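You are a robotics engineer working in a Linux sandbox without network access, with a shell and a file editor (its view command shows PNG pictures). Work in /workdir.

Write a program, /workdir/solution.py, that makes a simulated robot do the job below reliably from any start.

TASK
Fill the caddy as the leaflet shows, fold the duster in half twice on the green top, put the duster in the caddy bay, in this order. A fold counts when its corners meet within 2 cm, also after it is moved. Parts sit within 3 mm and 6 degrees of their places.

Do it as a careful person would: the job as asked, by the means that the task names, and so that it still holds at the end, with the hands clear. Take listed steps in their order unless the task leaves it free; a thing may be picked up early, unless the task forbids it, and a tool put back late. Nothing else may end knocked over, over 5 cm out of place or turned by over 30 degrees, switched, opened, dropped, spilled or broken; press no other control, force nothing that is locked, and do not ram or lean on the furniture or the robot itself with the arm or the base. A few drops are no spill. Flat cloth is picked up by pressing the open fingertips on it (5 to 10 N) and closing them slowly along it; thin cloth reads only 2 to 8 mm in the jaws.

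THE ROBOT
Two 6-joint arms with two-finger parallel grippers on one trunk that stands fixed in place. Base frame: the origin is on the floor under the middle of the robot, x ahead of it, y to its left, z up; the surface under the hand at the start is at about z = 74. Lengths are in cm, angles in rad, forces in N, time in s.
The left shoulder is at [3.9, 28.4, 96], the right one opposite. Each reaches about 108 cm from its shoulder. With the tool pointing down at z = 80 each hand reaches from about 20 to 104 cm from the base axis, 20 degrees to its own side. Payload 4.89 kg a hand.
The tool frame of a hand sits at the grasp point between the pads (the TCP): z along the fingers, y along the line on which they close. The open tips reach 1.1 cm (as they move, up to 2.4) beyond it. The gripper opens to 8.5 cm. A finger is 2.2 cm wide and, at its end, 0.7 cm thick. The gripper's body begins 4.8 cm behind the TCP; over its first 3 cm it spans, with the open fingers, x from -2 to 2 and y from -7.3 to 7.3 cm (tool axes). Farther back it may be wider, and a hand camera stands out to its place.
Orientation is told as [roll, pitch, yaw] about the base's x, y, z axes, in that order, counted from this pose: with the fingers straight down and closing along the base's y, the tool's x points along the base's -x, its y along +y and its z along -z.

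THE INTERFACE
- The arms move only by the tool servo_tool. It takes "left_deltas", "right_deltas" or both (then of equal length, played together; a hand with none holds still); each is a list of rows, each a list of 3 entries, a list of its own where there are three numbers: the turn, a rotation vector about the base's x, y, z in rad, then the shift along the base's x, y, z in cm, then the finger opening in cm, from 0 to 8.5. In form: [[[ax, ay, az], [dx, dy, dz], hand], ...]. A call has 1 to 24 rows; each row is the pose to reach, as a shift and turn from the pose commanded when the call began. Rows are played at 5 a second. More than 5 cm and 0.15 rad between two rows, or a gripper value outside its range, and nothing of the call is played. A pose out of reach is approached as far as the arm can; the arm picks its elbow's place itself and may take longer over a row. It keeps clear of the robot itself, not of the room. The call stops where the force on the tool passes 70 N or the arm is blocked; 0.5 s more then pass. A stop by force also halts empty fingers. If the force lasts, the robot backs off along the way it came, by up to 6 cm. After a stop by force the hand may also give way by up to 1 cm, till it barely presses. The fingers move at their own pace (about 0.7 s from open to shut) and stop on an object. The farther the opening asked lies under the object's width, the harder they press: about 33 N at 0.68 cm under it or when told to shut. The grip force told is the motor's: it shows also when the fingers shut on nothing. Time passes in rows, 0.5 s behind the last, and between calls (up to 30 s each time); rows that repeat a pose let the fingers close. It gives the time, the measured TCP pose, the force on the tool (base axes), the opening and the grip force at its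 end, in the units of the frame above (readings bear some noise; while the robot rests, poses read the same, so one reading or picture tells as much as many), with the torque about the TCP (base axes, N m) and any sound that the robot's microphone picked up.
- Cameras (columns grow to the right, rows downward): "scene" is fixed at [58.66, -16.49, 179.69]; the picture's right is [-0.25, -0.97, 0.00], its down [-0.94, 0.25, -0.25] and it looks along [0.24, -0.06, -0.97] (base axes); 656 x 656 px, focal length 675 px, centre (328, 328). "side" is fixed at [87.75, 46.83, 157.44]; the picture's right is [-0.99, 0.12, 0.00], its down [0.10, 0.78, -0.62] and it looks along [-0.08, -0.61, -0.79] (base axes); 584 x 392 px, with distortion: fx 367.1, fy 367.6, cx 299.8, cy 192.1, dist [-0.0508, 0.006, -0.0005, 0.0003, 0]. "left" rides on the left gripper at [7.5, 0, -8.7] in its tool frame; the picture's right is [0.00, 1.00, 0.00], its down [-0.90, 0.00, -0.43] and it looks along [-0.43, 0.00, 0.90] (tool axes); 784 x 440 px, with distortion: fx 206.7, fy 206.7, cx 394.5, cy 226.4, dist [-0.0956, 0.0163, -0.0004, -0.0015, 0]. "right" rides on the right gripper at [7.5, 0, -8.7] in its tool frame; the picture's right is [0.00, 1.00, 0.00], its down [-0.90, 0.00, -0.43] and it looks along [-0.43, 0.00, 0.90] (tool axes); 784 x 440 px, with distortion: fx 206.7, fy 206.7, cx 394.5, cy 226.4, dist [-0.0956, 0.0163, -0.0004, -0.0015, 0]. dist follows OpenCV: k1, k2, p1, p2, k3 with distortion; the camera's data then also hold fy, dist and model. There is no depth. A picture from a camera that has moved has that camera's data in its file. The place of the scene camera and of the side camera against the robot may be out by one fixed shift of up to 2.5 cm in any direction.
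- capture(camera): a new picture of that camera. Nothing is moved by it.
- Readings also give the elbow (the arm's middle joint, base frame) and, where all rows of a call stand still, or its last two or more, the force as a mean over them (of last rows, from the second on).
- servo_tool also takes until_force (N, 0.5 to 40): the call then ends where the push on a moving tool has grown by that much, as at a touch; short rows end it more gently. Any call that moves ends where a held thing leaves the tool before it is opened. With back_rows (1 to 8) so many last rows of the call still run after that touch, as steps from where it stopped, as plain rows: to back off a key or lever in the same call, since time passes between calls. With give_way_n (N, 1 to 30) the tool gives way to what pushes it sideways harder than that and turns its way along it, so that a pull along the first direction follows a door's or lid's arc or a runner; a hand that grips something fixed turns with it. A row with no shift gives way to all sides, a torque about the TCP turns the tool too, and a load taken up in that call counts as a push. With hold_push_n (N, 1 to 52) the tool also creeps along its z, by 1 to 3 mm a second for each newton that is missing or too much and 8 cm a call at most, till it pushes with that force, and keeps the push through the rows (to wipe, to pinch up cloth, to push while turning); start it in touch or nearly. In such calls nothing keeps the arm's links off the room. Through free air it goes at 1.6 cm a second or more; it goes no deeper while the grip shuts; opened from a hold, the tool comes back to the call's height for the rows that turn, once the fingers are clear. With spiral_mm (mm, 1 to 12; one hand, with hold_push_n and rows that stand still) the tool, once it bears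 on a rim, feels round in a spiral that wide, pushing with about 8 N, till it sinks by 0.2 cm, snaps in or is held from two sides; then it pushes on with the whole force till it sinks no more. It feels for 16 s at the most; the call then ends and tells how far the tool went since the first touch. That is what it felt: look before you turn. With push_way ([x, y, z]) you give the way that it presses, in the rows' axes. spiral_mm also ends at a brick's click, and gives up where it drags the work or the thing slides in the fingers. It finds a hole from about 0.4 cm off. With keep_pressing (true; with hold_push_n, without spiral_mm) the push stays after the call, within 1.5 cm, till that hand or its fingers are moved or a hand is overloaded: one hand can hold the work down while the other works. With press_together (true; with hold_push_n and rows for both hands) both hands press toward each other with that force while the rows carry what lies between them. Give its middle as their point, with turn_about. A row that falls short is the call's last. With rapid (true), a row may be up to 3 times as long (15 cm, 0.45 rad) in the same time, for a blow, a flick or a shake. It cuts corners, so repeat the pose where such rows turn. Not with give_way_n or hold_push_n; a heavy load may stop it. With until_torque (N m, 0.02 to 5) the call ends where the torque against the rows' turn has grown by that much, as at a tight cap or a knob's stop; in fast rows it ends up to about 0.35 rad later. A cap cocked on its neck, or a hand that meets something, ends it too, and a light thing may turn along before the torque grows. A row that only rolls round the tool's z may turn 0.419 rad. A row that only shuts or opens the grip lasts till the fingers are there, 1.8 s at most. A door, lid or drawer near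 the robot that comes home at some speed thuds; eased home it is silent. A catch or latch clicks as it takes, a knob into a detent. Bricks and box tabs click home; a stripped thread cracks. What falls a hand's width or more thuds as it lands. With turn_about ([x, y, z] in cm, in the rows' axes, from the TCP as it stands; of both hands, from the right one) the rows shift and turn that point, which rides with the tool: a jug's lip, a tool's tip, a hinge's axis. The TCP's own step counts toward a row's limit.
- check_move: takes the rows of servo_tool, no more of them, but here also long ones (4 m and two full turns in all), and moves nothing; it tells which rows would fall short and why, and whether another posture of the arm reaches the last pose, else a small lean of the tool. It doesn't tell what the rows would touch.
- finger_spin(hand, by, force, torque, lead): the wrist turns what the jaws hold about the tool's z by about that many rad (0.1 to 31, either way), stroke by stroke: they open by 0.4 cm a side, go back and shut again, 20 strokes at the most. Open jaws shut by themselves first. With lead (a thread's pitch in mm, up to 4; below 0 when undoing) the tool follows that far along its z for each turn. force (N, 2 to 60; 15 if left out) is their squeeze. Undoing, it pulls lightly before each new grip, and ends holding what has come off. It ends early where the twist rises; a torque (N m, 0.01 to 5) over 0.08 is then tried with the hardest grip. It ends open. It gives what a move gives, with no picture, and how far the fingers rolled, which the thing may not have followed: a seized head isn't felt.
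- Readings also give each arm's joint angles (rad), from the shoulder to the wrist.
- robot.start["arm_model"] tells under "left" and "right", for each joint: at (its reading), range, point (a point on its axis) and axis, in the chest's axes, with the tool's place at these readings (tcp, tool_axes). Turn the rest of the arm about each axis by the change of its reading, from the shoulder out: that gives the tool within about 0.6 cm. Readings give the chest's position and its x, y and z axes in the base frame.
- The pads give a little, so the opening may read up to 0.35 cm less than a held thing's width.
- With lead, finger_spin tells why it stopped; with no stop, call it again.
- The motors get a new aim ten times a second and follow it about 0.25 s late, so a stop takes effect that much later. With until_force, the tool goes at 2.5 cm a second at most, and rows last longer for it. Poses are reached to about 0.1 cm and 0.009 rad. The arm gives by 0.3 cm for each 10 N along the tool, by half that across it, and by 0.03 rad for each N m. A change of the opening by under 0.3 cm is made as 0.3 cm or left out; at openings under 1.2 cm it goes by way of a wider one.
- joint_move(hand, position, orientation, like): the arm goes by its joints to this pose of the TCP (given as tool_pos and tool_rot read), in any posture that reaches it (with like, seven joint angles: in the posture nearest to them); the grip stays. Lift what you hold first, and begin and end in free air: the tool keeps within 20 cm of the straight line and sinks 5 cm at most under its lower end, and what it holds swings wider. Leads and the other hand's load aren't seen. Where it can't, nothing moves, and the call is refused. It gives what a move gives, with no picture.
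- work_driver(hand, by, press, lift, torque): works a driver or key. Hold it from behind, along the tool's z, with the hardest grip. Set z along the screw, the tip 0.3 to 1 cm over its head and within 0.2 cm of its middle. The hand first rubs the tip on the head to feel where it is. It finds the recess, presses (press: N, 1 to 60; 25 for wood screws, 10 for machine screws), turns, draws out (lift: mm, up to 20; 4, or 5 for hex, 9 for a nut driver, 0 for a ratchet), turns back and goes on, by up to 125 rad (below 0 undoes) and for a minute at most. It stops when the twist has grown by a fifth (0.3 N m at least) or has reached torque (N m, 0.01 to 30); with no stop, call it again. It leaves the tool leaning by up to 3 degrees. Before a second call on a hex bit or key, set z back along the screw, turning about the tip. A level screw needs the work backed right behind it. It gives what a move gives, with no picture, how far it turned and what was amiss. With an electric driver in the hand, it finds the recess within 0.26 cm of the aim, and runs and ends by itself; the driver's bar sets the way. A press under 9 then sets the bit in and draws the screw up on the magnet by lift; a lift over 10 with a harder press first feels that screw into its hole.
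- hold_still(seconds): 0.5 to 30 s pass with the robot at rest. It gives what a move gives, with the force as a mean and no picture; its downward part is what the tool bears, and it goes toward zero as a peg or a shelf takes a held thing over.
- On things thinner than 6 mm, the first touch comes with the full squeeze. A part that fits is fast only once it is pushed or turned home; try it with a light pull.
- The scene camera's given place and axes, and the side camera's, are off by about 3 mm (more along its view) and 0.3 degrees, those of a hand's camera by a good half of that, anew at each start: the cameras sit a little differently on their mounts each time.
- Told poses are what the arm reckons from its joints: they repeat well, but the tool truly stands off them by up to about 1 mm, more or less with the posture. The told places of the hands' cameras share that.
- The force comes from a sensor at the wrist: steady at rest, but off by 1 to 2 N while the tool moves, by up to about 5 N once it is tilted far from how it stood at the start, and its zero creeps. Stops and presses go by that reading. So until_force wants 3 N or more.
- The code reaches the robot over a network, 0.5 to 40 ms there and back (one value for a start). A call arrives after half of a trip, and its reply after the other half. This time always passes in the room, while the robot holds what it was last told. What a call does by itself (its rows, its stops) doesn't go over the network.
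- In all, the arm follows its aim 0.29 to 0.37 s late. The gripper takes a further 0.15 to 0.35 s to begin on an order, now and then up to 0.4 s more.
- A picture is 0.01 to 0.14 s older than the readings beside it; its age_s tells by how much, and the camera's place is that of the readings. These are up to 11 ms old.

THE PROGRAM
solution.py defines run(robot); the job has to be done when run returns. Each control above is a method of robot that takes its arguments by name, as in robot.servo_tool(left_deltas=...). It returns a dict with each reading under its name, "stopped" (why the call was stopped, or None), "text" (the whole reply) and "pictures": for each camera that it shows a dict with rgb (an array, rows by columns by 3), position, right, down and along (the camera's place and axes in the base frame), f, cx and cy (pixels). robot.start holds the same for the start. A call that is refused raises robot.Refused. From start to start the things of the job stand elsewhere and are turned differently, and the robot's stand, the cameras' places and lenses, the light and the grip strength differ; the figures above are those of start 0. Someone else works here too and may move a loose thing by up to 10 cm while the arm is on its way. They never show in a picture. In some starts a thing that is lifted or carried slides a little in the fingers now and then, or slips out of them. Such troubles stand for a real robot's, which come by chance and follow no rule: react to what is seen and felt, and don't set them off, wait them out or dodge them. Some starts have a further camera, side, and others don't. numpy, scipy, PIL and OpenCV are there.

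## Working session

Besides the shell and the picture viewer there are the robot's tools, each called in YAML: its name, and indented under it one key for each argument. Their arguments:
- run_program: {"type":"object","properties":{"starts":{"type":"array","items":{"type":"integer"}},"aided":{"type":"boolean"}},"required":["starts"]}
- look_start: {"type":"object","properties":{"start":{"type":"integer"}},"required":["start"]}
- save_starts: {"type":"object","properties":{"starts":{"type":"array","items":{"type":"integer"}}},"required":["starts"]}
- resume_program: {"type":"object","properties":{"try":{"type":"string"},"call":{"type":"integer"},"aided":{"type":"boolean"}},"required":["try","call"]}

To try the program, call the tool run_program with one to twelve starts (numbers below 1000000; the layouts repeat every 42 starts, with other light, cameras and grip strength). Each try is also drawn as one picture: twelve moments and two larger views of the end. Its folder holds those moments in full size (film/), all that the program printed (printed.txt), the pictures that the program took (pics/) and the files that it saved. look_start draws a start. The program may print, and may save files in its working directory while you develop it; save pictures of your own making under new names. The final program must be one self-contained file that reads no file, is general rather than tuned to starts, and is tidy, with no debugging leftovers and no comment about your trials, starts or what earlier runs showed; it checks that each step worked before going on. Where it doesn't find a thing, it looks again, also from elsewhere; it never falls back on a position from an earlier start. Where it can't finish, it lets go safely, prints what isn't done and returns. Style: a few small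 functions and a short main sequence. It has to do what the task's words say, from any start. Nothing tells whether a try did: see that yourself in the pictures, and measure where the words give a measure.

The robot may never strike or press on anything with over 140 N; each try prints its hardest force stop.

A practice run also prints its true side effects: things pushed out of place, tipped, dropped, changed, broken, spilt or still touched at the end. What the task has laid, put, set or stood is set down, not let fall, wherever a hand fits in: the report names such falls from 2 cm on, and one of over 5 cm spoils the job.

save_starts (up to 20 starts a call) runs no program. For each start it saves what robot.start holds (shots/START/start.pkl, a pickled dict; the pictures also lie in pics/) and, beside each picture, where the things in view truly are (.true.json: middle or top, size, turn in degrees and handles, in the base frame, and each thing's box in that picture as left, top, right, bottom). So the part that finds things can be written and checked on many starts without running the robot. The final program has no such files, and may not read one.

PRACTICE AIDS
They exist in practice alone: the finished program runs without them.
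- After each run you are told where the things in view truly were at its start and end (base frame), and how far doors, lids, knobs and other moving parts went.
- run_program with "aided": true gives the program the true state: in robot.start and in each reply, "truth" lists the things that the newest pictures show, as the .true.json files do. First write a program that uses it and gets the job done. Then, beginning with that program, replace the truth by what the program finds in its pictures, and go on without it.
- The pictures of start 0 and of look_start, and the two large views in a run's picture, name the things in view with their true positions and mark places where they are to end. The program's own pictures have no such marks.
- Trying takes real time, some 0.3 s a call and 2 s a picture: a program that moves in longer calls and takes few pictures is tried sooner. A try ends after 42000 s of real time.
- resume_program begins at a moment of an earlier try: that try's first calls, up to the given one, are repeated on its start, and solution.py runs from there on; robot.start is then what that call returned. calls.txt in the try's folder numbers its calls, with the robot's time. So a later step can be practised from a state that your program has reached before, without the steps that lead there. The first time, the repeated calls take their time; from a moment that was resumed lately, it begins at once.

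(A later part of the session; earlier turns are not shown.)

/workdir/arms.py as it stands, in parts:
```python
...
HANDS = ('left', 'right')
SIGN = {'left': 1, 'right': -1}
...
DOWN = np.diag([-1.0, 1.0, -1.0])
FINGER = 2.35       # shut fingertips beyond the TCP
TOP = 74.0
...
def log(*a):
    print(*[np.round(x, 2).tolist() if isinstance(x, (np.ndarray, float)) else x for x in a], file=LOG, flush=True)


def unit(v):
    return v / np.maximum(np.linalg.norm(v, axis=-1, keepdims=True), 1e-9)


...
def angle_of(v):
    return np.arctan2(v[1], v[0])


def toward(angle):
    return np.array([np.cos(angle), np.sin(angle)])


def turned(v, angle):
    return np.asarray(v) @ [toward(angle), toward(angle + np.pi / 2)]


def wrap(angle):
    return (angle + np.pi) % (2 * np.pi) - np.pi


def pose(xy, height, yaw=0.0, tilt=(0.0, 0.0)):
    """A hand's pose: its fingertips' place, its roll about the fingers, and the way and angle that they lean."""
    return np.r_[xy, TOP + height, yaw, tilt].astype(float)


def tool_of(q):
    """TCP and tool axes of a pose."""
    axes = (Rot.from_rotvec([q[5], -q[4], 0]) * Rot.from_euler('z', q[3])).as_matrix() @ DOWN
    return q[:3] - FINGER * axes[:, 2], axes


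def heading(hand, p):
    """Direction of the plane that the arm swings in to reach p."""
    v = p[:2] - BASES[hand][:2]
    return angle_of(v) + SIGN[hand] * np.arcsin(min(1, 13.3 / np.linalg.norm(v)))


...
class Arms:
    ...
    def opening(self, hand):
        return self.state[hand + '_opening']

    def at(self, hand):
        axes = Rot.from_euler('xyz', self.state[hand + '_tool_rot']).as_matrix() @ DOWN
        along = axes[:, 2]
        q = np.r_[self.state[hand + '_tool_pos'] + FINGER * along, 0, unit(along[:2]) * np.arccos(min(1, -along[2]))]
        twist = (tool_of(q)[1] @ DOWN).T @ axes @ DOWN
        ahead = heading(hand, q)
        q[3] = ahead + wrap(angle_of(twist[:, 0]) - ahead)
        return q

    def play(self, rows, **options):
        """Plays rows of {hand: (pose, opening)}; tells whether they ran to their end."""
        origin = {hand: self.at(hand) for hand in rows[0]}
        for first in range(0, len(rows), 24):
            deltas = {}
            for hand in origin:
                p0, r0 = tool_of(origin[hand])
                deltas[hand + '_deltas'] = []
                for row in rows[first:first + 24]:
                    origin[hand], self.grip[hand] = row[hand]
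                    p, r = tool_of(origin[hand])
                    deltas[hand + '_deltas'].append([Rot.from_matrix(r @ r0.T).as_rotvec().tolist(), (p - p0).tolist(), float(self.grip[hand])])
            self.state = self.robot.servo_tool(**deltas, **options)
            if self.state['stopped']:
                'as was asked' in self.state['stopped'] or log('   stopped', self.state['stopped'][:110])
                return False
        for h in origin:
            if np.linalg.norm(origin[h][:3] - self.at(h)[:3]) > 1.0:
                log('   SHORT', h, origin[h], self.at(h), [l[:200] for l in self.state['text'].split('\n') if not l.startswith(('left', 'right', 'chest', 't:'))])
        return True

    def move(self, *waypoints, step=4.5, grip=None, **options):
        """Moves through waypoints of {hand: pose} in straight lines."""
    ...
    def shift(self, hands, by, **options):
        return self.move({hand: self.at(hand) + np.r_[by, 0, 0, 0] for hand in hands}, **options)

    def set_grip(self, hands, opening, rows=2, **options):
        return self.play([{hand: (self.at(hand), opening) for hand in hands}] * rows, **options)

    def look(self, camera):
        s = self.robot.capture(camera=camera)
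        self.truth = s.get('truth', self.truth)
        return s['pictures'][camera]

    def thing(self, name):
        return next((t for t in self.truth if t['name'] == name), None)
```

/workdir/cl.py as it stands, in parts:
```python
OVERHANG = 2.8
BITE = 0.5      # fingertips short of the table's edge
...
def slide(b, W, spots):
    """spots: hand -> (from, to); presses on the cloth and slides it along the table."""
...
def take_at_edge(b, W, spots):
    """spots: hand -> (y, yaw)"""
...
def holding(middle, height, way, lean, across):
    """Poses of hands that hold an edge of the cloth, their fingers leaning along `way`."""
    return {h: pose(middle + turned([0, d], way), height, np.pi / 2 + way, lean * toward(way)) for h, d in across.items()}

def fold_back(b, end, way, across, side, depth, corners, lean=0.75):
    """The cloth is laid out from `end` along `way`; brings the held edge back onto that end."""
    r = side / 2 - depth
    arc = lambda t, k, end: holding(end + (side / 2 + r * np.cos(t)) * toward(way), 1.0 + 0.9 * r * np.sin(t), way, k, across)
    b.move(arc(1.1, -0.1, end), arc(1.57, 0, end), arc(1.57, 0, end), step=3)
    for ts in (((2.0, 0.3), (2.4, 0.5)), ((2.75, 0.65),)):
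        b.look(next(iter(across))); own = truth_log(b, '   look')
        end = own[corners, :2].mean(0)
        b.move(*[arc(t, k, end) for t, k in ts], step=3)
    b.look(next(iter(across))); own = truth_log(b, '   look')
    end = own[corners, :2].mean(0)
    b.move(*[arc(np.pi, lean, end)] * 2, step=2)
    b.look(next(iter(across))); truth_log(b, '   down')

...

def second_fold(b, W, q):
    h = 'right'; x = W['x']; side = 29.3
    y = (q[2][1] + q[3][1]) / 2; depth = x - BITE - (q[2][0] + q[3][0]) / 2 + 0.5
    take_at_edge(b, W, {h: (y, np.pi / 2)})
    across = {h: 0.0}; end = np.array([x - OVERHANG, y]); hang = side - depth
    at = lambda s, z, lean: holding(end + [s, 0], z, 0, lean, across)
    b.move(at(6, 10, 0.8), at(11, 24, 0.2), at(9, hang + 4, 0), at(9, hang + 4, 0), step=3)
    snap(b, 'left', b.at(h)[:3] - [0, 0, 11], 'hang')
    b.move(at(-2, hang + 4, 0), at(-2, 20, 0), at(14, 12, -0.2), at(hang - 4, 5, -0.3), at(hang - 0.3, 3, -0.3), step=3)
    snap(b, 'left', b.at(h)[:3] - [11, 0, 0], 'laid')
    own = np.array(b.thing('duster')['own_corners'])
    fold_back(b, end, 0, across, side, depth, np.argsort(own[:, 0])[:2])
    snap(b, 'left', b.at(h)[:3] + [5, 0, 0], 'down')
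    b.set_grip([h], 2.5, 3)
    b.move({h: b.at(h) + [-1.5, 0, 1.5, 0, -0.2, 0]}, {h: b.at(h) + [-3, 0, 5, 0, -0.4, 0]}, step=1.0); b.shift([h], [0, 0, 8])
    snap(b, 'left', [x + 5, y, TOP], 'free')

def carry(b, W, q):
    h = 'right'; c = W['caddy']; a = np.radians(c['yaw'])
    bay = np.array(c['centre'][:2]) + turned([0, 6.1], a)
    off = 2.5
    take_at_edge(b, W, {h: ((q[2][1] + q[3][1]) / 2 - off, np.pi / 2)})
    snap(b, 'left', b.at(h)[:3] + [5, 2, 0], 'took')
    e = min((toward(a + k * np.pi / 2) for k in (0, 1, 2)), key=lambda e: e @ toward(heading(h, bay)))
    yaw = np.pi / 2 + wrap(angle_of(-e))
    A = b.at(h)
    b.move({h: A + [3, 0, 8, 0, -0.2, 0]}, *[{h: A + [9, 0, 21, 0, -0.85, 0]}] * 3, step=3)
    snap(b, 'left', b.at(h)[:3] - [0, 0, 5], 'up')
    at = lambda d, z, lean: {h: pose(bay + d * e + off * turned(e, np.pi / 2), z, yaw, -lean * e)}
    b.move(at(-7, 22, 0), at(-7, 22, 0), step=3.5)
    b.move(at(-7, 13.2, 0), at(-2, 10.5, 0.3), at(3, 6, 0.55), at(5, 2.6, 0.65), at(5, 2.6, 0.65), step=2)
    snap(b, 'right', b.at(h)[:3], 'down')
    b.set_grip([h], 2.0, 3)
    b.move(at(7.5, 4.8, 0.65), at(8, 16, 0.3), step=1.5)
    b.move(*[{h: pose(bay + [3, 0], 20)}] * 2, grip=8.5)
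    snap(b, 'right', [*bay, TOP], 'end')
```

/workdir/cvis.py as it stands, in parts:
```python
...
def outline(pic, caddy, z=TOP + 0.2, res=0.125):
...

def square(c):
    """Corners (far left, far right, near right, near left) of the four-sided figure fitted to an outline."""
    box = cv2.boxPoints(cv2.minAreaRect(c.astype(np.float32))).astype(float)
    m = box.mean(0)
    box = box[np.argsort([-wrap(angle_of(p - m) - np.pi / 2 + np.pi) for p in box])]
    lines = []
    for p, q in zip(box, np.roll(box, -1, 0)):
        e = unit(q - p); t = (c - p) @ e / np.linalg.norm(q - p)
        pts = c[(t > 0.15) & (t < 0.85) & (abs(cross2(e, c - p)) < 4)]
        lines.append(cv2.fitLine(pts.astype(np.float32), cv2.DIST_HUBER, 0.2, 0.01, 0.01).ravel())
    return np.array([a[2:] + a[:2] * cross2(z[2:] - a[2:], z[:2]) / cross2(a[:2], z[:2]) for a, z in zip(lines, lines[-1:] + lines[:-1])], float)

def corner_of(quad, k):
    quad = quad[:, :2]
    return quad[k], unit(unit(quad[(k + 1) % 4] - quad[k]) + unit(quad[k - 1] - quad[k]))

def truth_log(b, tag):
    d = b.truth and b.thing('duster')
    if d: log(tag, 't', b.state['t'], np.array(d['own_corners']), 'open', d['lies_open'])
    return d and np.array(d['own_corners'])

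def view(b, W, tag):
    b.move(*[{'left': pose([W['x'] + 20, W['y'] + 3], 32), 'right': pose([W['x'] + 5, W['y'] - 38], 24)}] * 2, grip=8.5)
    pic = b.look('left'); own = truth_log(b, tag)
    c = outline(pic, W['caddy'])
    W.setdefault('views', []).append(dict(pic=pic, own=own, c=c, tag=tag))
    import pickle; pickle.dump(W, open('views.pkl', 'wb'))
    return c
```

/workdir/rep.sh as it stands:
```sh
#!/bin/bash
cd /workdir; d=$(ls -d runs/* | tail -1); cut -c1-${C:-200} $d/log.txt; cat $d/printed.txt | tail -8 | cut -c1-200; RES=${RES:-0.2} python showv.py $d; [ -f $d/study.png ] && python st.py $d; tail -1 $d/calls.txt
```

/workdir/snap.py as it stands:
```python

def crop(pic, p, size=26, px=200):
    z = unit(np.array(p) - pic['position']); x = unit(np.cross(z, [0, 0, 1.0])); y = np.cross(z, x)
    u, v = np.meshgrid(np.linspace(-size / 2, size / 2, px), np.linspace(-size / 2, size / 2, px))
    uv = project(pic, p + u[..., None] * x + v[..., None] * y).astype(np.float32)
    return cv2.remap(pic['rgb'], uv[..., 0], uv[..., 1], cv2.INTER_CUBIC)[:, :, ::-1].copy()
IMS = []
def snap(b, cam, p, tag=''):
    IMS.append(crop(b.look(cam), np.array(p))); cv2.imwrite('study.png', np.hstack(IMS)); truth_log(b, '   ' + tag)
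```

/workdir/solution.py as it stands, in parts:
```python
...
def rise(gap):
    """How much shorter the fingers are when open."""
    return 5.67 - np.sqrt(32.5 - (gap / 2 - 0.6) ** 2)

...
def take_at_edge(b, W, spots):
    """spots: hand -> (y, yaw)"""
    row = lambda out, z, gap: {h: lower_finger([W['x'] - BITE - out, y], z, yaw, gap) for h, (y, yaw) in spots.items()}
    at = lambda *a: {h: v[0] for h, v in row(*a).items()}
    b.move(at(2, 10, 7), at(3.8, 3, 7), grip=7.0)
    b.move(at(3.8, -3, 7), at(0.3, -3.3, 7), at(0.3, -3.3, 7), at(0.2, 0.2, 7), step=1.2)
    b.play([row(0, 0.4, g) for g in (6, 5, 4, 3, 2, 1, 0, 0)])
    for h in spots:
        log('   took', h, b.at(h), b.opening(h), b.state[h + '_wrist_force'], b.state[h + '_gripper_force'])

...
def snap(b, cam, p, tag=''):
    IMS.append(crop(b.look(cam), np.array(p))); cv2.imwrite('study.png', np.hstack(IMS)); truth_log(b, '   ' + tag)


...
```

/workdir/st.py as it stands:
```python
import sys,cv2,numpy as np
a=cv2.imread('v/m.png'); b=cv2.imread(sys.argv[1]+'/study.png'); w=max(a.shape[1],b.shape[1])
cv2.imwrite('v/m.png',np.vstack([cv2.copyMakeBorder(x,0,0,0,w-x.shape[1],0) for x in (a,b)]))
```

```bash
cd /workdir; python - <<'E'
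s=open('cl.py').read()
a=s.index('def second_fold'); b=s.index('def carry')
s=s[:a]+'''def second_fold(b, W, q):
    h = 'right'; x = W['x']; side = 29.3
    y = (q[2][1] + q[3][1]) / 2; depth = x - BITE - (q[2][0] + q[3][0]) / 2 + 0.5
    off = 1.5
    take_at_edge(b, W, {h: (y + off, np.pi / 2)})
    across = {h: off}; end = np.array([x + 3, y]); hang = side - depth
    at = lambda s, z, lean: holding(end + [s, 0], z, 0, lean, across)
    b.move(at(0, 10, 0.8), at(5, 24, 0.2), at(3, hang + 4, 0), at(3, hang + 4, 0), step=3)
    snap(b, 'left', b.at(h)[:3] - [0, 0, 11], 'hang')
    b.move(at(-4, hang + 4, 0), at(-4, hang - 1, 0), at(2, 20, 0), at(14, 12, -0.2), at(hang - 4, 5, -0.3), at(hang - 0.3, 3, -0.3), step=3)
    snap(b, 'left', b.at(h)[:3] - [11, 0, 0], 'laid')
    own = np.array(b.thing('duster')['own_corners'])
    fold_back(b, end, 0, across, side, depth, np.argsort(own[:, 0])[:2], aside=np.array([0, (q[2][1] - q[3][1]) / 2]))
    snap(b, 'left', b.at(h)[:3] + [5, 0, 0], 'down')
    b.set_grip([h], 2.5, 3)
    b.move({h: b.at(h) + [-1.5, 0, 1.5, 0, -0.2, 0]}, {h: b.at(h) + [-3, 0, 5, 0, -0.4, 0]}, step=1.0); b.shift([h], [0, 0, 8])
    snap(b, 'left', [x + 8, y, TOP], 'free')

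'''+s[b:]
s=s.replace("corners, lean=0.75):","corners, lean=0.75, aside=0):").replace("end = own[corners, :2].mean(0)","end = own[corners, :2].mean(0) + aside")
open('cl.py','w').write(s)
E
cat > exp.py <<'E'

def run(robot):
    b = Arms(robot)
    W = dict(x=52.0, y=8.8, caddy=dict(centre=[72.4, -32.6], yaw=178))
    def edge(q):
        b.move({'left': pose([W['x'] + 12, W['y'] + 34], 16, -1.57, (0, -0.4))})
        m = (q[2] + q[3]) / 2
        slide(b, W, {'right': (m + [7, 0], np.array([W['x'] - OVERHANG + 7, m[1]]))})
        q = square(view(b, W, 'slid')); log(q)
        b.move({'left': pose([W['x'] + 12, W['y'] + 34], 16, -1.57, (0, -0.4))})
        return q
    q = edge(square(view(b, W, 'fold1')))
    second_fold(b, W, q)
    q = square(view(b, W, 'fold2')); log(q)
    q = edge(q)
    carry(b, W, q)
E
cat arms.py cvis.py cl.py snap.py exp.py > solution.py
```

```text
(no output)
```

resume_program:
  try: "023_start6"
  call: 215
  aided: true

```text
start 6: the program ran to its end; ended at 486 s after 55 calls; force stops 0; side effects: none; picture: runs/024_start6/film.png
truly, at the start (base frame, cm): caddy middle [72.4, -32.6, 75.1], turned 178.0 degrees; cyan ink pot middle [84.9, 3.5, 76.1], turned -32.0 degrees; magenta ink pot middle [75.4, -8.6, 76.1], turned 79.0 degrees; yellow ink pot middle [61.7, 8.7, 76.1], turned -135.0 degrees; black ink pot middle [57.2, -2.5, 76.1], turned 173.0 degrees; stand magnifier middle [70.8, 2.4, 76.4], turned -96.0 degrees; dropper bottle middle [92.8, -16.3, 77.5], turned -34.0 degrees; small dabber middle [69.3, 13.7, 76.6], turned -75.0 degrees; round proof stamp middle [84.5, 11.2, 76.5], turned -95.0 degrees; marking crayon middle [88.4, -3.8, 76.3], turned -116.0 degrees; duster middle [69.0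, 43.5, 75.9], its own corners [[72.8, 42.4, 74.1], [76.6, 39.2, 76.4], [66.3, 50.0, 74.1], [68.5, 53.0, 74.1]], 23% lying open; green top top [87.0, 10.0, 74.0], turned -90.0 degrees; caddy bay top [72.1, -38.7, 74.8], turned 178.0 degrees
truly, at the end (base frame, cm): caddy middle [72.4, -32.6, 75.1], turned 178.0 degrees; cyan ink pot middle [80.5, -25.7, 76.9], turned -28.0 degrees; magenta ink pot middle [75.3, -25.5, 76.9], turned 79.0 degrees; yellow ink pot middle [70.0, -25.3, 76.9], turned -135.0 degrees; black ink pot middle [64.8, -25.1, 76.9], turned 173.0 degrees; stand magnifier middle [81.2, -19.4, 77.2], turned -96.0 degrees; dropper bottle middle [76.4, -19.3, 78.3], turned -34.0 degrees; small dabber middle [72.6, -19.1, 77.4], turned -75.0 degrees; round proof stamp middle [64.5, -18.8, 77.3], turned -95.0 degrees; marking crayon middle [68.9, -19.0, 77.1], turned -116.0 degrees; duster middle [71.1, -39.3, 75.5], its own corners [[64.2, -34.7, 75.2], [64.6, -34.5, 74.9], [65.4, -32.0, 75.4], [64.2, -36.1, 75.1]], 25% lying open; green top top [87.0, 10.0, 74.0], turned -90.0 degrees; caddy bay top [72.1, -38.7, 74.8], turned 178.0 degrees; proof paper carton middle [114.0, -38.0, 76.5], turned -93.0 degrees
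```

```bash
cd /workdir; ./rep.sh
```

```text
fold1 t 387.4 [[79.9, 19.1, 74.1], [50.9, 18.3, 74.1], [51.7, 18.4, 75.1], [81.0, 18.2, 74.1]] open 0.52
slid t 402.1 [[78.1, 19.1, 74.1], [50.2, 18.1, 72.5], [49.8, 18.5, 74.7], [79.1, 18.2, 74.1]] open 0.51
[[79.14, 18.93], [79.29, 4.56], [49.23, 3.94], [49.84, 18.5]]
   took right [51.77, 12.71, 74.87, 1.57, 0.86, 0.0] 0.24 [-0.5, -0.2, 3.8] 44.1
   hang t 418.2 [[58.8, 20.4, 78.5], [55.0, 15.9, 105.8], [58.2, 18.5, 106.6], [58.9, 19.4, 77.2]] open 0.06
   laid t 422.7 [[56.9, 20.6, 74.7], [79.1, 13.3, 77.9], [82.2, 18.1, 79.7], [56.1, 20.6, 74.3]] open 0.47
   look t 424.8 [[56.9, 20.6, 74.7], [66.7, 15.7, 87.0], [69.6, 18.5, 87.9], [56.1, 20.6, 74.3]] open 0.3
   look t 426.7 [[56.8, 20.6, 74.7], [59.2, 18.0, 81.8], [60.6, 20.6, 83.6], [56.1, 20.6, 74.3]] open 0.27
   look t 427.8 [[56.8, 20.6, 74.7], [57.2, 18.2, 78.1], [58.2, 20.6, 80.2], [56.1, 20.6, 74.3]] open 0.26
   down t 429.3 [[57.1, 20.5, 74.5], [56.4, 19.5, 74.6], [57.3, 20.6, 76.2], [56.4, 20.6, 74.2]] open 0.26
   down t 429.3 [[57.1, 20.5, 74.5], [56.4, 19.5, 74.6], [57.3, 20.6, 76.2], [56.4, 20.6, 74.2]] open 0.26
   free t 434.2 [[56.0, 20.5, 74.3], [55.2, 20.1, 74.2], [56.2, 20.9, 75.8], [55.3, 20.5, 74.1]] open 0.28
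fold2 t 437.5 [[56.0, 20.5, 74.3], [55.2, 20.1, 74.2], [56.2, 20.9, 75.8], [55.3, 20.5, 74.1]] open 0.28
[[70.44, 20.65], [69.06, 5.38], [54.21, 6.02], [55.64, 21.14]]
slid t 454.5 [[50.2, 20.5, 74.2], [49.5, 20.1, 74.1], [50.4, 21.0, 75.8], [49.6, 20.6, 74.0]] open 0.27
[[64.62, 20.53], [62.93, 5.35], [48.25, 5.98], [49.84, 21.18]]
   took right [51.8, 11.03, 74.97, 1.57, 0.87, -0.0] 0.41 [0.4, 0.2, 9.0] 43.7
   took t 467.2 [[49.9, 20.2, 74.2], [49.2, 19.8, 74.2], [50.1, 20.8, 75.5], [49.3, 20.1, 74.1]] open 0.26
   up t 470.1 [[54.9, 13.6, 94.1], [55.1, 13.6, 94.5], [56.1, 18.7, 96.2], [57.7, 9.9, 91.9]] open 0.09
   down t 478.0 [[64.3, -34.9, 75.3], [64.7, -34.6, 74.9], [65.4, -32.1, 75.4], [64.3, -36.1, 75.0]] open 0.24
   end t 485.9 [[64.2, -34.7, 75.2], [64.6, -34.5, 74.9], [65.4, -32.0, 75.4], [64.2, -36.1, 75.1]] open 0.25
270 485.9 s capture
```

View /workdir/v/m.png

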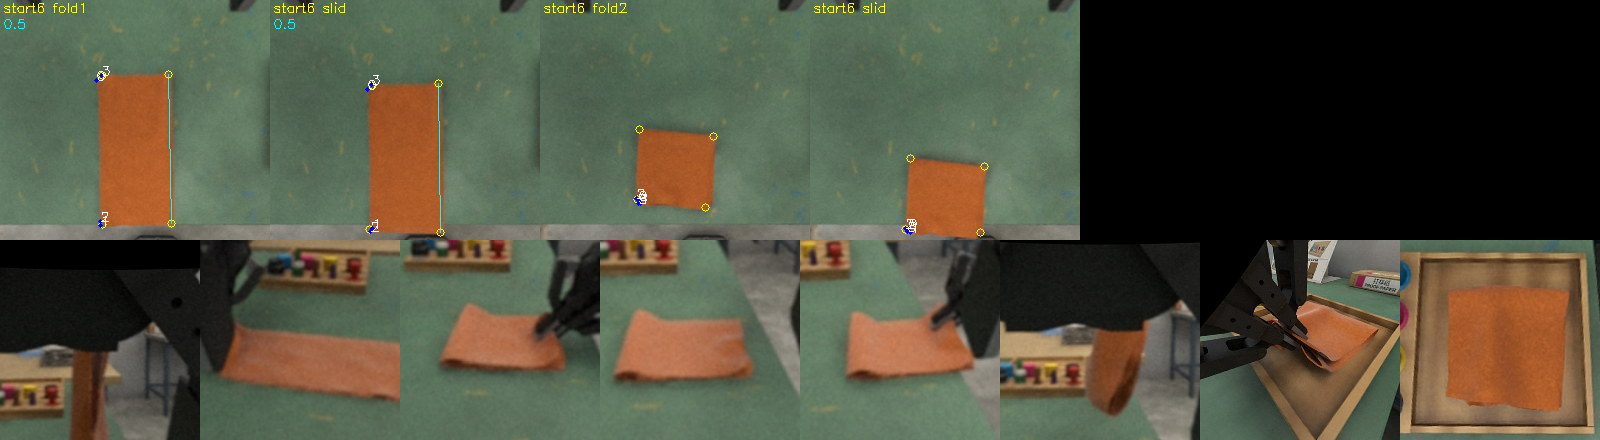

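```bash
cd /workdir; cp cl.py old/cl_024.py; python - <<'E'
s=open('arms.py').read()
s=s.replace('''def heading(hand, p):''','''def pose_of(tip, axes, near):
    """The pose with these tool axes; its roll is counted within half a turn of `near`."""
    q = np.r_[tip, 0, unit(axes[:2, 2]) * np.arccos(min(1, -axes[2, 2]))]
    twist = (tool_of(q)[1] @ DOWN).T @ axes @ DOWN
    q[3] = near + wrap(angle_of(twist[:, 0]) - near)
    return q


def heading(hand, p):''')
a=s.index("        along = axes[:, 2]\n"); b=s.index("    def play")
s=s[:a]+'''        tip = self.state[hand + '_tool_pos'] + FINGER * axes[:, 2]
        return pose_of(tip, axes, heading(hand, tip))

'''+s[b:]
open('arms.py','w').write(s)
E
cat > cl.py <<'E'

OVERHANG = 2.8
BITE = 0.5      # fingertips short of the table's edge
LEAN = 0.85
PRESS = dict(push_way=[0, 0, -1])

def rise(gap):
    """How much shorter the fingers are when open."""
    return 5.67 - np.sqrt(32.5 - (gap / 2 - 0.6) ** 2)

def slide(b, h, start, end, turn, gap=6.0):
    """Presses two fingertips on the cloth, and slides and turns it on the table."""
    yaw = heading(h, start) - turn / 2
    at = lambda z: {h: pose(start, z - rise(gap), yaw)}
    b.move(at(10), at(2.0), grip=gap)
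    b.move(at(0.5), at(0.5), step=0.7, until_force=3)
    b.set_grip([h], gap, 3, hold_push_n=5, **PRESS)
    q = b.at(h)
    n = int(max(np.linalg.norm(end - start) / 1.2, abs(turn) / 0.09)) + 1
    b.play([{h: (q + np.r_[end - start, 0, turn, 0, 0] * min(1, k / n), gap)} for k in range(1, n + 2)], hold_push_n=5, **PRESS)
    b.shift([h], [0, 0, 8])

def edge_pose(h, xy, height, lean, splay):
    """A hand that holds the cloth's edge between its faces, its camera outward."""
    axes = Rot.from_euler('zxy', [-SIGN[h] * np.pi / 2, -SIGN[h] * splay, -lean]).as_matrix() @ DOWN
    return pose_of(np.r_[xy, TOP + height], axes, 0)

def take_at_edge(b, W, spots, splay=0.0):
    """spots: hand -> y"""
    def at(out, height, gap=7.0):
        across = np.array([np.cos(LEAN), 0, np.sin(LEAN), 0, 0, 0])
        poses = {h: edge_pose(h, [W['x'] - BITE - out, y], height, LEAN, splay) for h, y in spots.items()}
        return {h: q + across * gap / 2 + np.r_[tool_of(q)[1][:, 2] * rise(gap), 0, 0, 0] for h, q in poses.items()}
    b.move(at(2, 10), at(3.8, 3), grip=7.0)
    b.move(at(3.8, -3), at(0.3, -3.3), at(0.3, -3.3), at(0.2, 0.2), step=1.2)
    b.play([{h: (q, g) for h, q in at(0, 0.4, g).items()} for g in (6, 5, 4, 3, 2, 1, 0, 0)])
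    for h in spots:
        log('   took', h, b.at(h), b.opening(h), b.state[h + '_wrist_force'], b.state[h + '_gripper_force'])

def trailing_corner(b, W, h, guess):
    pic = b.look(h); own = truth_log(b, '   look')
    c = outline(pic, W['caddy'])
    W.setdefault('views', []).append(dict(pic=pic, own=own, c=c, tag='trail'))
    c = c[(c[:, 0] < c[:, 0].min() + 6)]
    inward = SIGN[h] * (SIGN[h] * c[:, 1]).max() - c[:, 1]
    x = np.median(c[(abs(inward) > 2) & (abs(inward) < 5), 0])
    y = np.median(c[(c[:, 0] > x + 1.5) & (abs(inward) < 3), 1])
    log('   corner', h, np.array([x, y]))
    return np.array([x, y])

def fold(b, W, q):
    x = W['x']; side = 29.3; inset = 1.7
    corner = {'left': q[3], 'right': q[2]}
    splay = 0.25 if q[3][1] - q[2][1] < 22 else 0.0
    take_at_edge(b, W, {h: p[1] - SIGN[h] * inset for h, p in corner.items()}, splay)
    hold = {h: np.array([x - p[0], -SIGN[h] * inset]) for h, p in corner.items()}
    end = {h: np.array([x + 2, p[1]]) for h, p in corner.items()}
    at = lambda s, z, lean: {h: edge_pose(h, end[h] + hold[h] + [s, 0], z, lean, splay) for h in HANDS}
    hang = side - OVERHANG
    b.move(at(-2, 10, 0.8), at(3, 24, 0.2), at(0, hang + 4, 0), at(0, hang + 4, 0), step=3)
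    b.move(at(-8, hang + 4, 0), at(-8, hang + 4, 0), at(-8, 20, 0), at(8, 12, -0.2), at(19, 7, -0.2), step=3)
    r = side / 2 - OVERHANG
    arc = lambda t, lean: at(r + r * np.cos(t), 1.0 + 0.9 * r * np.sin(t), lean)
    b.move(arc(1.2, -0.1), arc(1.57, 0), arc(1.9, 0.2), arc(1.9, 0.2), step=3)
    end = {h: trailing_corner(b, W, h, end[h]) for h in HANDS}
    b.move(arc(2.4, 0.5), arc(2.75, 0.65), arc(np.pi, 0.75), arc(np.pi, 0.75), step=2)
    b.look('left'); truth_log(b, '   down')
    b.set_grip(HANDS, 1.6, 3)
    b.move(*[{h: b.at(h) + [0, SIGN[h] * dy, dz, 0, 0, 0] for h in HANDS} for dy, dz in ((3.5, 0), (4.5, 4), (5, 12))], step=1.2)

def to_edge(b, W, near, way, over, tag):
    """Slides the cloth so that `near` overhangs the front edge, with `way` pointing ahead."""
    b.move({'left': pose([W['x'] + 12, W['y'] + 34], 20)})
    slide(b, 'right', near + 7.5 * way, np.array([W['x'] - over + 7.5, W['y']]), -angle_of(way))
    q = square(view(b, W, tag)); log(q)
    return q

def carry(b, W, y):
    h = 'right'; c = W['caddy']; a = np.radians(c['yaw'])
    bay = np.array(c['centre'][:2]) + turned([0, 6.1], a)
    take_at_edge(b, W, {h: y})
    e = min((toward(a + np.pi / 4 + k * np.pi / 2) for k in range(4)), key=lambda e: e @ toward(heading(h, bay)))
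    yaw = np.pi / 2 + wrap(angle_of(-e))
    A = b.at(h)
    b.move({h: A + [3, 0, 8, 0, -0.2, 0]}, *[{h: A + [9, 0, 27, 0, -0.85, 0]}] * 3, step=3)
    snap(b, 'left', b.at(h)[:3] - [0, 0, 9], 'up')
    at = lambda d, z, lean: {h: pose(bay + d * e, z, yaw, -lean * e)}
    b.move(at(-10, 28, 0), at(-10, 28, 0), step=3.5)
    b.move(at(-10, 18.5, 0), at(-4, 15, 0.3), at(4, 8, 0.55), at(7, 2.6, 0.65), at(7, 2.6, 0.65), step=2)
    snap(b, 'right', b.at(h)[:3], 'down')
    b.set_grip([h], 2.0, 3)
    b.move(at(9.5, 4.8, 0.65), at(10, 16, 0.3), step=1.5)
    b.move(*[{h: pose(bay + [3, 0], 20)}] * 2, grip=8.5)
    snap(b, 'right', [*bay, TOP], 'end')
E
cat > exp.py <<'E'

def run(robot):
    b = Arms(robot)
    W = dict(x=52.0, y=8.8, caddy=dict(centre=[72.4, -32.6], yaw=178))
    q = square(view(b, W, 'begin')); log(q)
    q = to_edge(b, W, (q[2] + q[3]) / 2, unit(q[0] + q[1] - q[2] - q[3]), OVERHANG, 'edge')
    fold(b, W, q)
    q = square(view(b, W, 'fold1')); log(q)
    q = to_edge(b, W, (q[1] + q[2]) / 2, unit(q[0] + q[3] - q[2] - q[1]), OVERHANG, 'edge')
    fold(b, W, q)
    q = square(view(b, W, 'fold2')); log(q)
    to_edge(b, W, q[3], unit(q[1] - q[3]), 4.0, 'edge')
    c = W['views'][-1]['c']
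    b.move({'left': pose([W['x'] + 12, W['y'] + 34], 16, -1.57, (0, -0.4))})
    carry(b, W, c[np.argmin(c[:, 0]), 1])
E
cat arms.py cvis.py cl.py snap.py exp.py > solution.py
```

```text
(no output)
```

resume_program:
  try: "017_start6"
  call: 186
  aided: true

```text
start 6: the program ran to its end; ended at 484 s after 67 calls; force stops 0; side effects: none; picture: runs/025_start6/film.png
truly, at the start (base frame, cm): caddy middle [72.4, -32.6, 75.1], turned 178.0 degrees; cyan ink pot middle [84.9, 3.5, 76.1], turned -32.0 degrees; magenta ink pot middle [75.4, -8.6, 76.1], turned 79.0 degrees; yellow ink pot middle [61.7, 8.7, 76.1], turned -135.0 degrees; black ink pot middle [57.2, -2.5, 76.1], turned 173.0 degrees; stand magnifier middle [70.8, 2.4, 76.4], turned -96.0 degrees; dropper bottle middle [92.8, -16.3, 77.5], turned -34.0 degrees; small dabber middle [69.3, 13.7, 76.6], turned -75.0 degrees; round proof stamp middle [84.5, 11.2, 76.5], turned -95.0 degrees; marking crayon middle [88.4, -3.8, 76.3], turned -116.0 degrees; duster middle [69.0, 43.5, 75.9], its own corners [[72.8, 42.4, 74.1], [76.6, 39.2, 76.4], [66.3, 50.0, 74.1], [68.5, 53.0, 74.1]], 23% lying open; green top top [87.0, 10.0, 74.0], turned -90.0 degrees; caddy bay top [72.1, -38.7, 74.8], turned 178.0 degrees
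truly, at the end (base frame, cm): caddy middle [72.4, -32.6, 75.1], turned 178.0 degrees; cyan ink pot middle [80.5, -25.7, 76.9], turned -28.0 degrees; magenta ink pot middle [75.3, -25.5, 76.9], turned 79.0 degrees; yellow ink pot middle [70.0, -25.3, 76.9], turned -135.0 degrees; black ink pot middle [64.8, -25.1, 76.9], turned 173.0 degrees; stand magnifier middle [81.2, -19.4, 77.2], turned -96.0 degrees; dropper bottle middle [76.4, -19.2, 78.3], turned -31.0 degrees; small dabber middle [72.6, -19.1, 77.4], turned -76.0 degrees; round proof stamp middle [64.5, -18.8, 77.3], turned -95.0 degrees; marking crayon middle [68.9, -19.0, 77.1], turned -116.0 degrees; duster middle [74.3, -40.4, 76.7], its own corners [[65.4, -32.3, 75.6], [79.9, -47.8, 74.9], [84.0, -44.4, 76.0], [65.3, -29.9, 75.8]], 34% lying open; green top top [87.0, 10.0, 74.0], turned -90.0 degrees; caddy bay top [72.1, -38.7, 74.8], turned 178.0 degrees; proof paper carton middle [114.0, -38.0, 76.5], turned -93.0 degrees
```

```bash
cd /workdir; RES=0.25 ./rep.sh
```

```text
begin t 340.1 [[82.9, 21.7, 76.2], [82.9, -4.0, 75.8], [54.4, -5.0, 74.6], [54.9, 24.4, 74.1]] open 0.97
[[82.53, 23.34], [84.51, -5.25], [54.18, -5.25], [54.87, 24.37]]
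edge t 356.1 [[78.5, 22.4, 75.1], [77.7, -4.7, 75.8], [49.3, -5.7, 73.6], [50.1, 23.6, 72.6]] open 0.98
[[78.75, 23.15], [78.75, -5.87], [49.35, -5.88], [50.83, 23.55]]
   took left [51.75, 21.8, 74.77, -1.57, 0.86, 0.0] 0.17 [-1.6, -2.7, 3.3] 43.4
   took right [51.75, -4.12, 74.68, 1.57, 0.86, 0.0] 0.24 [-0.4, 0.1, 5.0] 11.2
   look t 375.7 [[50.2, 21.6, 74.1], [52.3, -6.6, 74.1], [64.2, -5.2, 87.6], [62.7, 23.2, 87.6]] open 0.56
   corner left [50.16, 22.41]
   look t 375.7 [[50.2, 21.6, 74.1], [52.3, -6.6, 74.1], [64.2, -5.2, 87.6], [62.8, 23.2, 87.6]] open 0.56
   corner right [51.77, -6.84]
   down t 378.8 [[50.6, 21.8, 74.1], [52.2, -6.6, 74.1], [52.7, -6.2, 76.9], [49.5, 22.1, 76.9]] open 0.49
fold1 t 387.5 [[50.0, 19.1, 73.9], [52.0, -9.8, 74.1], [50.3, -9.8, 74.5], [48.9, 19.2, 71.9]] open 0.51
[[62.55, 20.65], [64.84, -9.3], [49.96, -10.5], [49.67, 19.19]]
edge t 404.4 [[64.5, 24.8, 74.1], [49.5, 13.6, 73.1], [49.2, 15.5, 74.1], [62.6, 26.6, 74.1]] open 0.44
[[63.13, 26.12], [75.65, 16.35], [52.97, -3.82], [48.14, 10.62]]
   took left [50.98, 8.95, 74.26, -1.69, 0.81, -0.28] 0.29 [-23.7, -2.6, -5.6] 43.8
   took right [51.8, -2.08, 74.82, 1.69, 0.84, 0.28] 0.0 [-2.0, 0.3, 1.6] 34.8
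   look t 424.0 [[53.0, 16.0, 74.7], [64.2, 13.0, 86.7], [64.8, 15.7, 86.6], [52.3, 17.8, 74.4]] open 0.33
   corner left [52.25, 17.74]
   look t 424.0 [[53.0, 16.0, 74.7], [64.2, 13.0, 86.7], [65.2, 15.8, 86.7], [52.3, 17.8, 74.4]] open 0.33
   corner right [51.91, 3.17]
   down t 427.3 [[49.7, 15.4, 74.8], [54.4, 20.5, 75.7], [55.0, 23.0, 75.9], [48.4, 16.7, 73.9]] open 0.32
fold2 t 436.1 [[49.3, 19.2, 74.6], [54.3, 24.3, 74.1], [55.1, 26.4, 74.4], [48.2, 20.7, 73.8]] open 0.32
[[65.12, 28.99], [66.74, 10.14], [51.93, 6.31], [48.83, 20.08]]
edge t 451.9 [[48.8, 8.3, 74.7], [50.8, 15.1, 74.1], [50.5, 17.3, 74.4], [47.5, 9.1, 72.5]] open 0.33
[[59.09, 22.76], [68.49, 8.18], [56.81, -2.19], [46.93, 10.87]]
   took right [51.7, 9.19, 74.71, 1.57, 0.86, 0.0] 0.36 [-0.8, 0.7, 0.8] 6.8
   up t 467.6 [[60.7, 8.3, 103.6], [58.7, 20.6, 78.2], [58.1, 23.4, 80.4], [60.5, 8.1, 104.6]] open 0.13
   down t 476.7 [[66.0, -33.3, 78.2], [79.8, -47.8, 74.9], [83.9, -44.4, 76.3], [65.6, -32.9, 78.7]] open 0.31
   end t 483.8 [[65.4, -32.3, 75.6], [79.9, -47.8, 74.9], [84.0, -44.4, 76.0], [65.3, -29.9, 75.8]] open 0.34
253 483.8 s capture
```

View /workdir/v/m.png

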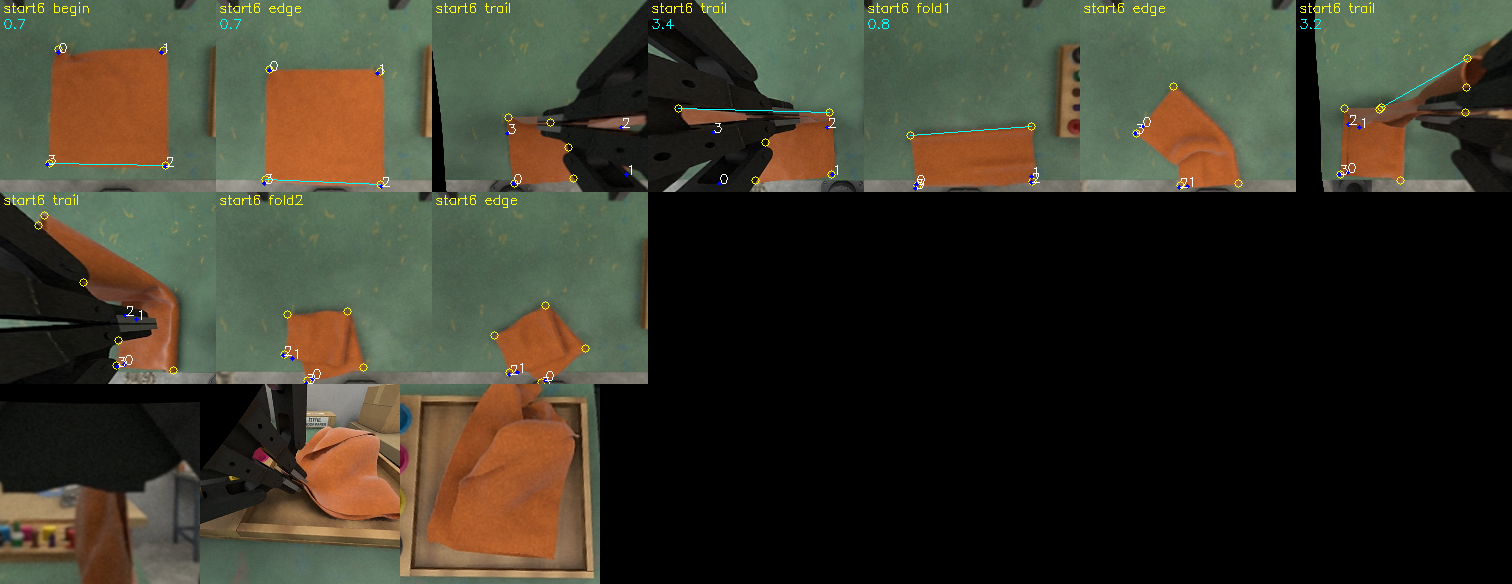

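```bash
cd /workdir; python - <<'E'
s=open('cvis.py').read()
a=s.index('def square(c)'); b=s.index('def corner_of')
s=s[:a]+'''def square(c):
    """Corners (far left, far right, near right, near left) of the rectangle fitted to an outline."""
    step = np.roll(c, -8, 0) - np.roll(c, 8, 0)
    facing = np.arctan2(step[:, 1], step[:, 0]) - np.pi / 2
    turn = np.angle(np.exp(4j * facing).sum()) / 4
    turn += np.median(wrap(4 * (facing - turn))) / 4
    ways = [turn + k * np.pi / 2 for k in range(4)]
    far, left, near, right = (np.median(c[abs(wrap(facing - a)) < 0.6] @ toward(a)) * toward(a) for a in ways)
    return np.array([far + left, far + right, near + right, near + left])

'''+s[b:]
open('cvis.py','w').write(s)
s=open('cl.py').read()
a=s.index('def slide'); b=s.index('def edge_pose')
s=s[:a]+'''def slide(b, h, start, way, path, gap=8.0):
    """Presses two fingertips on the cloth, turns `way` to the front on the path's first leg and slides on."""
    turn = -angle_of(way)
    yaw = heading(h, start) - turn / 2
    yaw += wrap(2 * (angle_of(way) + np.pi / 2 - yaw)) / 2
    at = lambda z: {h: pose(start, z - rise(gap), yaw)}
    b.move(at(10), at(2.0), grip=gap)
    b.move(at(0.5), at(0.5), step=0.7, until_force=3)
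    b.set_grip([h], gap, 3, hold_push_n=5, **PRESS)
    for end in path:
        b.move({h: np.r_[end, b.at(h)[2], yaw + turn, 0, 0]}, step=1.2, hold_push_n=5, **PRESS)
    b.shift([h], [0, 0, 8])

def opened(q, gap):
    """Row that opens a leaning hand while its lower fingertip stays in place."""
    axes = tool_of(q)[1]
    return q + np.r_[axes[:, 1] * np.sign(axes[2, 1]) * gap / 2 + axes[:, 2] * rise(gap), 0, 0, 0], gap

'''+s[b:]
a=s.index('    def at(out, height'); b=s.index("    for h in spots:\n        log('   took'")
s=s[:a]+'''    row = lambda out, z, gap: {h: opened(edge_pose(h, [W['x'] - BITE - out, y], z, LEAN, splay), gap) for h, y in spots.items()}
    at = lambda out, z: {h: q for h, (q, _) in row(out, z, 7).items()}
    b.move(at(2, 10), at(3.8, 3), grip=7.0)
    b.move(at(3.8, -3), at(0.3, -3.3), at(0.3, -3.3), at(0.2, 0.2), step=1.2)
    b.play([row(0, 0.4, g) for g in (6, 5, 4, 3, 2, 1, 0, 0)])
'''+s[b:]
s=s.replace("end = {h: np.array([x + 2, p[1]])","end = {h: np.array([x + 4, p[1]])")
s=s.replace("b.move(at(-2, 10, 0.8), at(3, 24, 0.2), at(0, hang + 4, 0), at(0, hang + 4, 0), step=3)","b.move(at(-4, 10, 0.8), at(1, 24, 0.2), at(-2, hang + 4, 0), at(-2, hang + 4, 0), step=3)")
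s=s.replace("b.move(at(-8, hang + 4, 0), at(-8, hang + 4, 0), at(-8, 20, 0), at(8, 12, -0.2), at(19, 7, -0.2), step=3)","b.move(at(-10, hang + 4, 0), at(-10, hang + 4, 0), at(-10, 20, 0), at(6, 12, -0.2), at(22, 7, -0.2), step=3)")
s=s.replace("    b.set_grip(HANDS, 1.6, 3)\n","    b.play([{h: opened(b.at(h), 1.6) for h in HANDS}] * 4)\n")
a=s.index('def to_edge'); b=s.index('def carry')
s=s[:a]+'''def to_edge(b, W, near, way, back, over, tag):
    """Slides the cloth so that `near` overhangs the front edge, with `way` pointing ahead."""
    b.move({'left': pose([W['x'] + 12, W['y'] + 34], 20)})
    slide(b, 'right', near + back * way, way, [[W['x'] + back + d, W['y']] for d in (3, -over)])
    q = square(view(b, W, tag)); log(q)
    return q

'''+s[b:]
s=s.replace("    b.set_grip([h], 2.0, 3)\n","    b.play([{h: opened(b.at(h), 2.0)}] * 4)\n")
open('cl.py','w').write(s)
s=open('exp.py').read()
s=s.replace("q[3]), OVERHANG","q[3]), 7.5, OVERHANG").replace("q[1]), OVERHANG","q[1]), 14.6, OVERHANG").replace("4.0, 'edge'","10.4, 4.0, 'edge'")
open('exp.py','w').write(s)
E
cat arms.py cvis.py cl.py snap.py exp.py > solution.py
```

```text
(no output)
```

resume_program:
  try: "017_start6"
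  call: 186
  aided: true

```text
start 6: the program ran to its end; ended at 488 s after 70 calls; force stops 0; side effects: none; picture: runs/026_start6/film.png
truly, at the start (base frame, cm): caddy middle [72.4, -32.6, 75.1], turned 178.0 degrees; cyan ink pot middle [84.9, 3.5, 76.1], turned -32.0 degrees; magenta ink pot middle [75.4, -8.6, 76.1], turned 79.0 degrees; yellow ink pot middle [61.7, 8.7, 76.1], turned -135.0 degrees; black ink pot middle [57.2, -2.5, 76.1], turned 173.0 degrees; stand magnifier middle [70.8, 2.4, 76.4], turned -96.0 degrees; dropper bottle middle [92.8, -16.3, 77.5], turned -34.0 degrees; small dabber middle [69.3, 13.7, 76.6], turned -75.0 degrees; round proof stamp middle [84.5, 11.2, 76.5], turned -95.0 degrees; marking crayon middle [88.4, -3.8, 76.3], turned -116.0 degrees; duster middle [69.0, 43.5, 75.9], its own corners [[72.8, 42.4, 74.1], [76.6, 39.2, 76.4], [66.3, 50.0, 74.1], [68.5, 53.0, 74.1]], 23% lying open; green top top [87.0, 10.0, 74.0], turned -90.0 degrees; caddy bay top [72.1, -38.7, 74.8], turned 178.0 degrees
truly, at the end (base frame, cm): caddy middle [72.4, -32.6, 75.1], turned 178.0 degrees; cyan ink pot middle [80.5, -25.7, 76.9], turned -28.0 degrees; magenta ink pot middle [75.3, -25.5, 76.9], turned 79.0 degrees; yellow ink pot middle [70.0, -25.3, 76.9], turned -135.0 degrees; black ink pot middle [64.8, -25.1, 76.9], turned 173.0 degrees; stand magnifier middle [81.2, -19.4, 77.2], turned -96.0 degrees; dropper bottle middle [76.4, -19.3, 78.3], turned -34.0 degrees; small dabber middle [72.6, -19.1, 77.4], turned -75.0 degrees; round proof stamp middle [64.5, -18.8, 77.3], turned -95.0 degrees; marking crayon middle [68.9, -19.0, 77.1], turned -116.0 degrees; duster middle [71.1, -38.2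, 75.4], its own corners [[63.9, -33.0, 75.3], [65.4, -31.3, 75.1], [65.8, -29.8, 75.4], [64.6, -30.4, 75.0]], 27% lying open; green top top [87.0, 10.0, 74.0], turned -90.0 degrees; caddy bay top [72.1, -38.7, 74.8], turned 178.0 degrees; proof paper carton middle [114.0, -38.0, 76.5], turned -93.0 degrees
```

```bash
cd /workdir; RES=0.25 ./rep.sh
```

```text
begin t 340.1 [[82.9, 21.7, 76.2], [82.9, -4.0, 75.8], [54.4, -5.0, 74.6], [54.9, 24.4, 74.1]] open 0.97
[[83.65, 23.87], [83.65, -5.25], [54.5, -5.25], [54.5, 23.87]]
edge t 355.9 [[78.7, 22.1, 75.1], [77.5, -4.9, 75.8], [49.0, -5.4, 73.6], [50.0, 23.9, 73.2]] open 1.0
[[79.03, 23.09], [78.49, -6.17], [49.79, -5.64], [50.33, 23.62]]
   took left [51.71, 21.95, 74.8, -1.57, 0.87, -0.0] 0.19 [-0.9, -3.1, 6.0] 43.5
   took right [51.75, -3.94, 74.68, 1.57, 0.86, 0.01] 0.19 [0.1, 0.1, 3.6] 15.1
   look t 375.8 [[56.1, 22.4, 74.1], [57.0, -6.0, 74.1], [65.8, -4.9, 87.8], [65.2, 23.5, 87.5]] open 0.52
   corner left [56.12, 23.12]
   look t 375.8 [[56.1, 22.4, 74.1], [57.0, -6.0, 74.1], [65.8, -4.9, 87.8], [65.2, 23.5, 87.5]] open 0.52
   corner right [56.75, -6.25]
   down t 378.5 [[56.5, 22.5, 74.1], [57.0, -5.9, 74.1], [57.1, -5.6, 77.0], [56.1, 23.0, 76.9]] open 0.47
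fold1 t 387.0 [[56.7, 22.6, 74.1], [56.9, -6.0, 74.1], [56.5, -6.2, 74.7], [54.9, 23.1, 74.1]] open 0.49
[[69.6, 23.35], [70.14, -6.41], [55.78, -6.67], [55.24, 23.09]]
edge t 406.3 [[78.5, 14.6, 74.1], [50.0, 14.7, 73.8], [49.7, 15.4, 74.4], [79.1, 16.4, 74.1]] open 0.49
[[79.38, 16.02], [79.38, 1.5], [49.39, 1.5], [49.39, 16.02]]
   took left [50.94, 14.36, 74.23, -1.68, 0.81, -0.28] 0.24 [-24.4, -3.2, -8.2] 44.6
   took right [50.98, 3.11, 74.31, 1.69, 0.82, 0.28] 0.36 [-22.9, -1.3, -4.0] 14.4
   SHORT left [56.61, 14.32, 104.5, -1.57, 0.0, -0.25] [57.58, 14.21, 105.0, -1.57, 0.04, -0.25] []
   look t 427.3 [[56.5, 14.1, 74.7], [66.4, 14.7, 86.4], [66.4, 15.6, 86.4], [56.8, 16.8, 74.7]] open 0.3
   corner left [56.33, 16.88]
   look t 427.3 [[56.5, 14.1, 74.7], [66.4, 14.7, 86.4], [66.4, 15.6, 86.4], [56.8, 16.8, 74.7]] open 0.3
   corner right [56.29, 2.25]
   down t 429.9 [[56.2, 13.9, 74.6], [58.0, 15.5, 76.0], [58.0, 16.5, 76.1], [56.7, 16.7, 74.4]] open 0.27
fold2 t 439.6 [[55.2, 10.5, 74.5], [56.1, 12.5, 74.3], [56.3, 13.8, 74.6], [55.3, 13.4, 74.2]] open 0.27
[[69.92, 14.76], [71.35, -0.3], [56.52, -1.7], [55.1, 13.36]]
edge t 456.7 [[50.1, 6.6, 74.3], [49.6, 8.8, 74.1], [48.9, 9.8, 74.6], [48.4, 8.9, 73.8]] open 0.28
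[[69.35, 8.99], [58.92, -1.9], [48.04, 8.52], [58.47, 19.4]]
   took right [51.75, 9.1, 75.02, 1.56, 0.87, 0.0] 0.43 [0.5, 0.0, 8.7] 43.6
   up t 472.7 [[60.7, 6.6, 103.4], [60.7, 8.8, 104.1], [60.8, 10.2, 104.8], [60.6, 9.0, 104.7]] open 0.09
   down t 481.7 [[65.0, -34.4, 78.0], [66.3, -32.7, 78.6], [66.9, -31.5, 79.3], [66.3, -32.1, 79.0]] open 0.25
   end t 488.2 [[63.9, -33.0, 75.3], [65.4, -31.3, 75.1], [65.8, -29.8, 75.4], [64.6, -30.4, 75.0]] open 0.27
256 488.2 s capture
```

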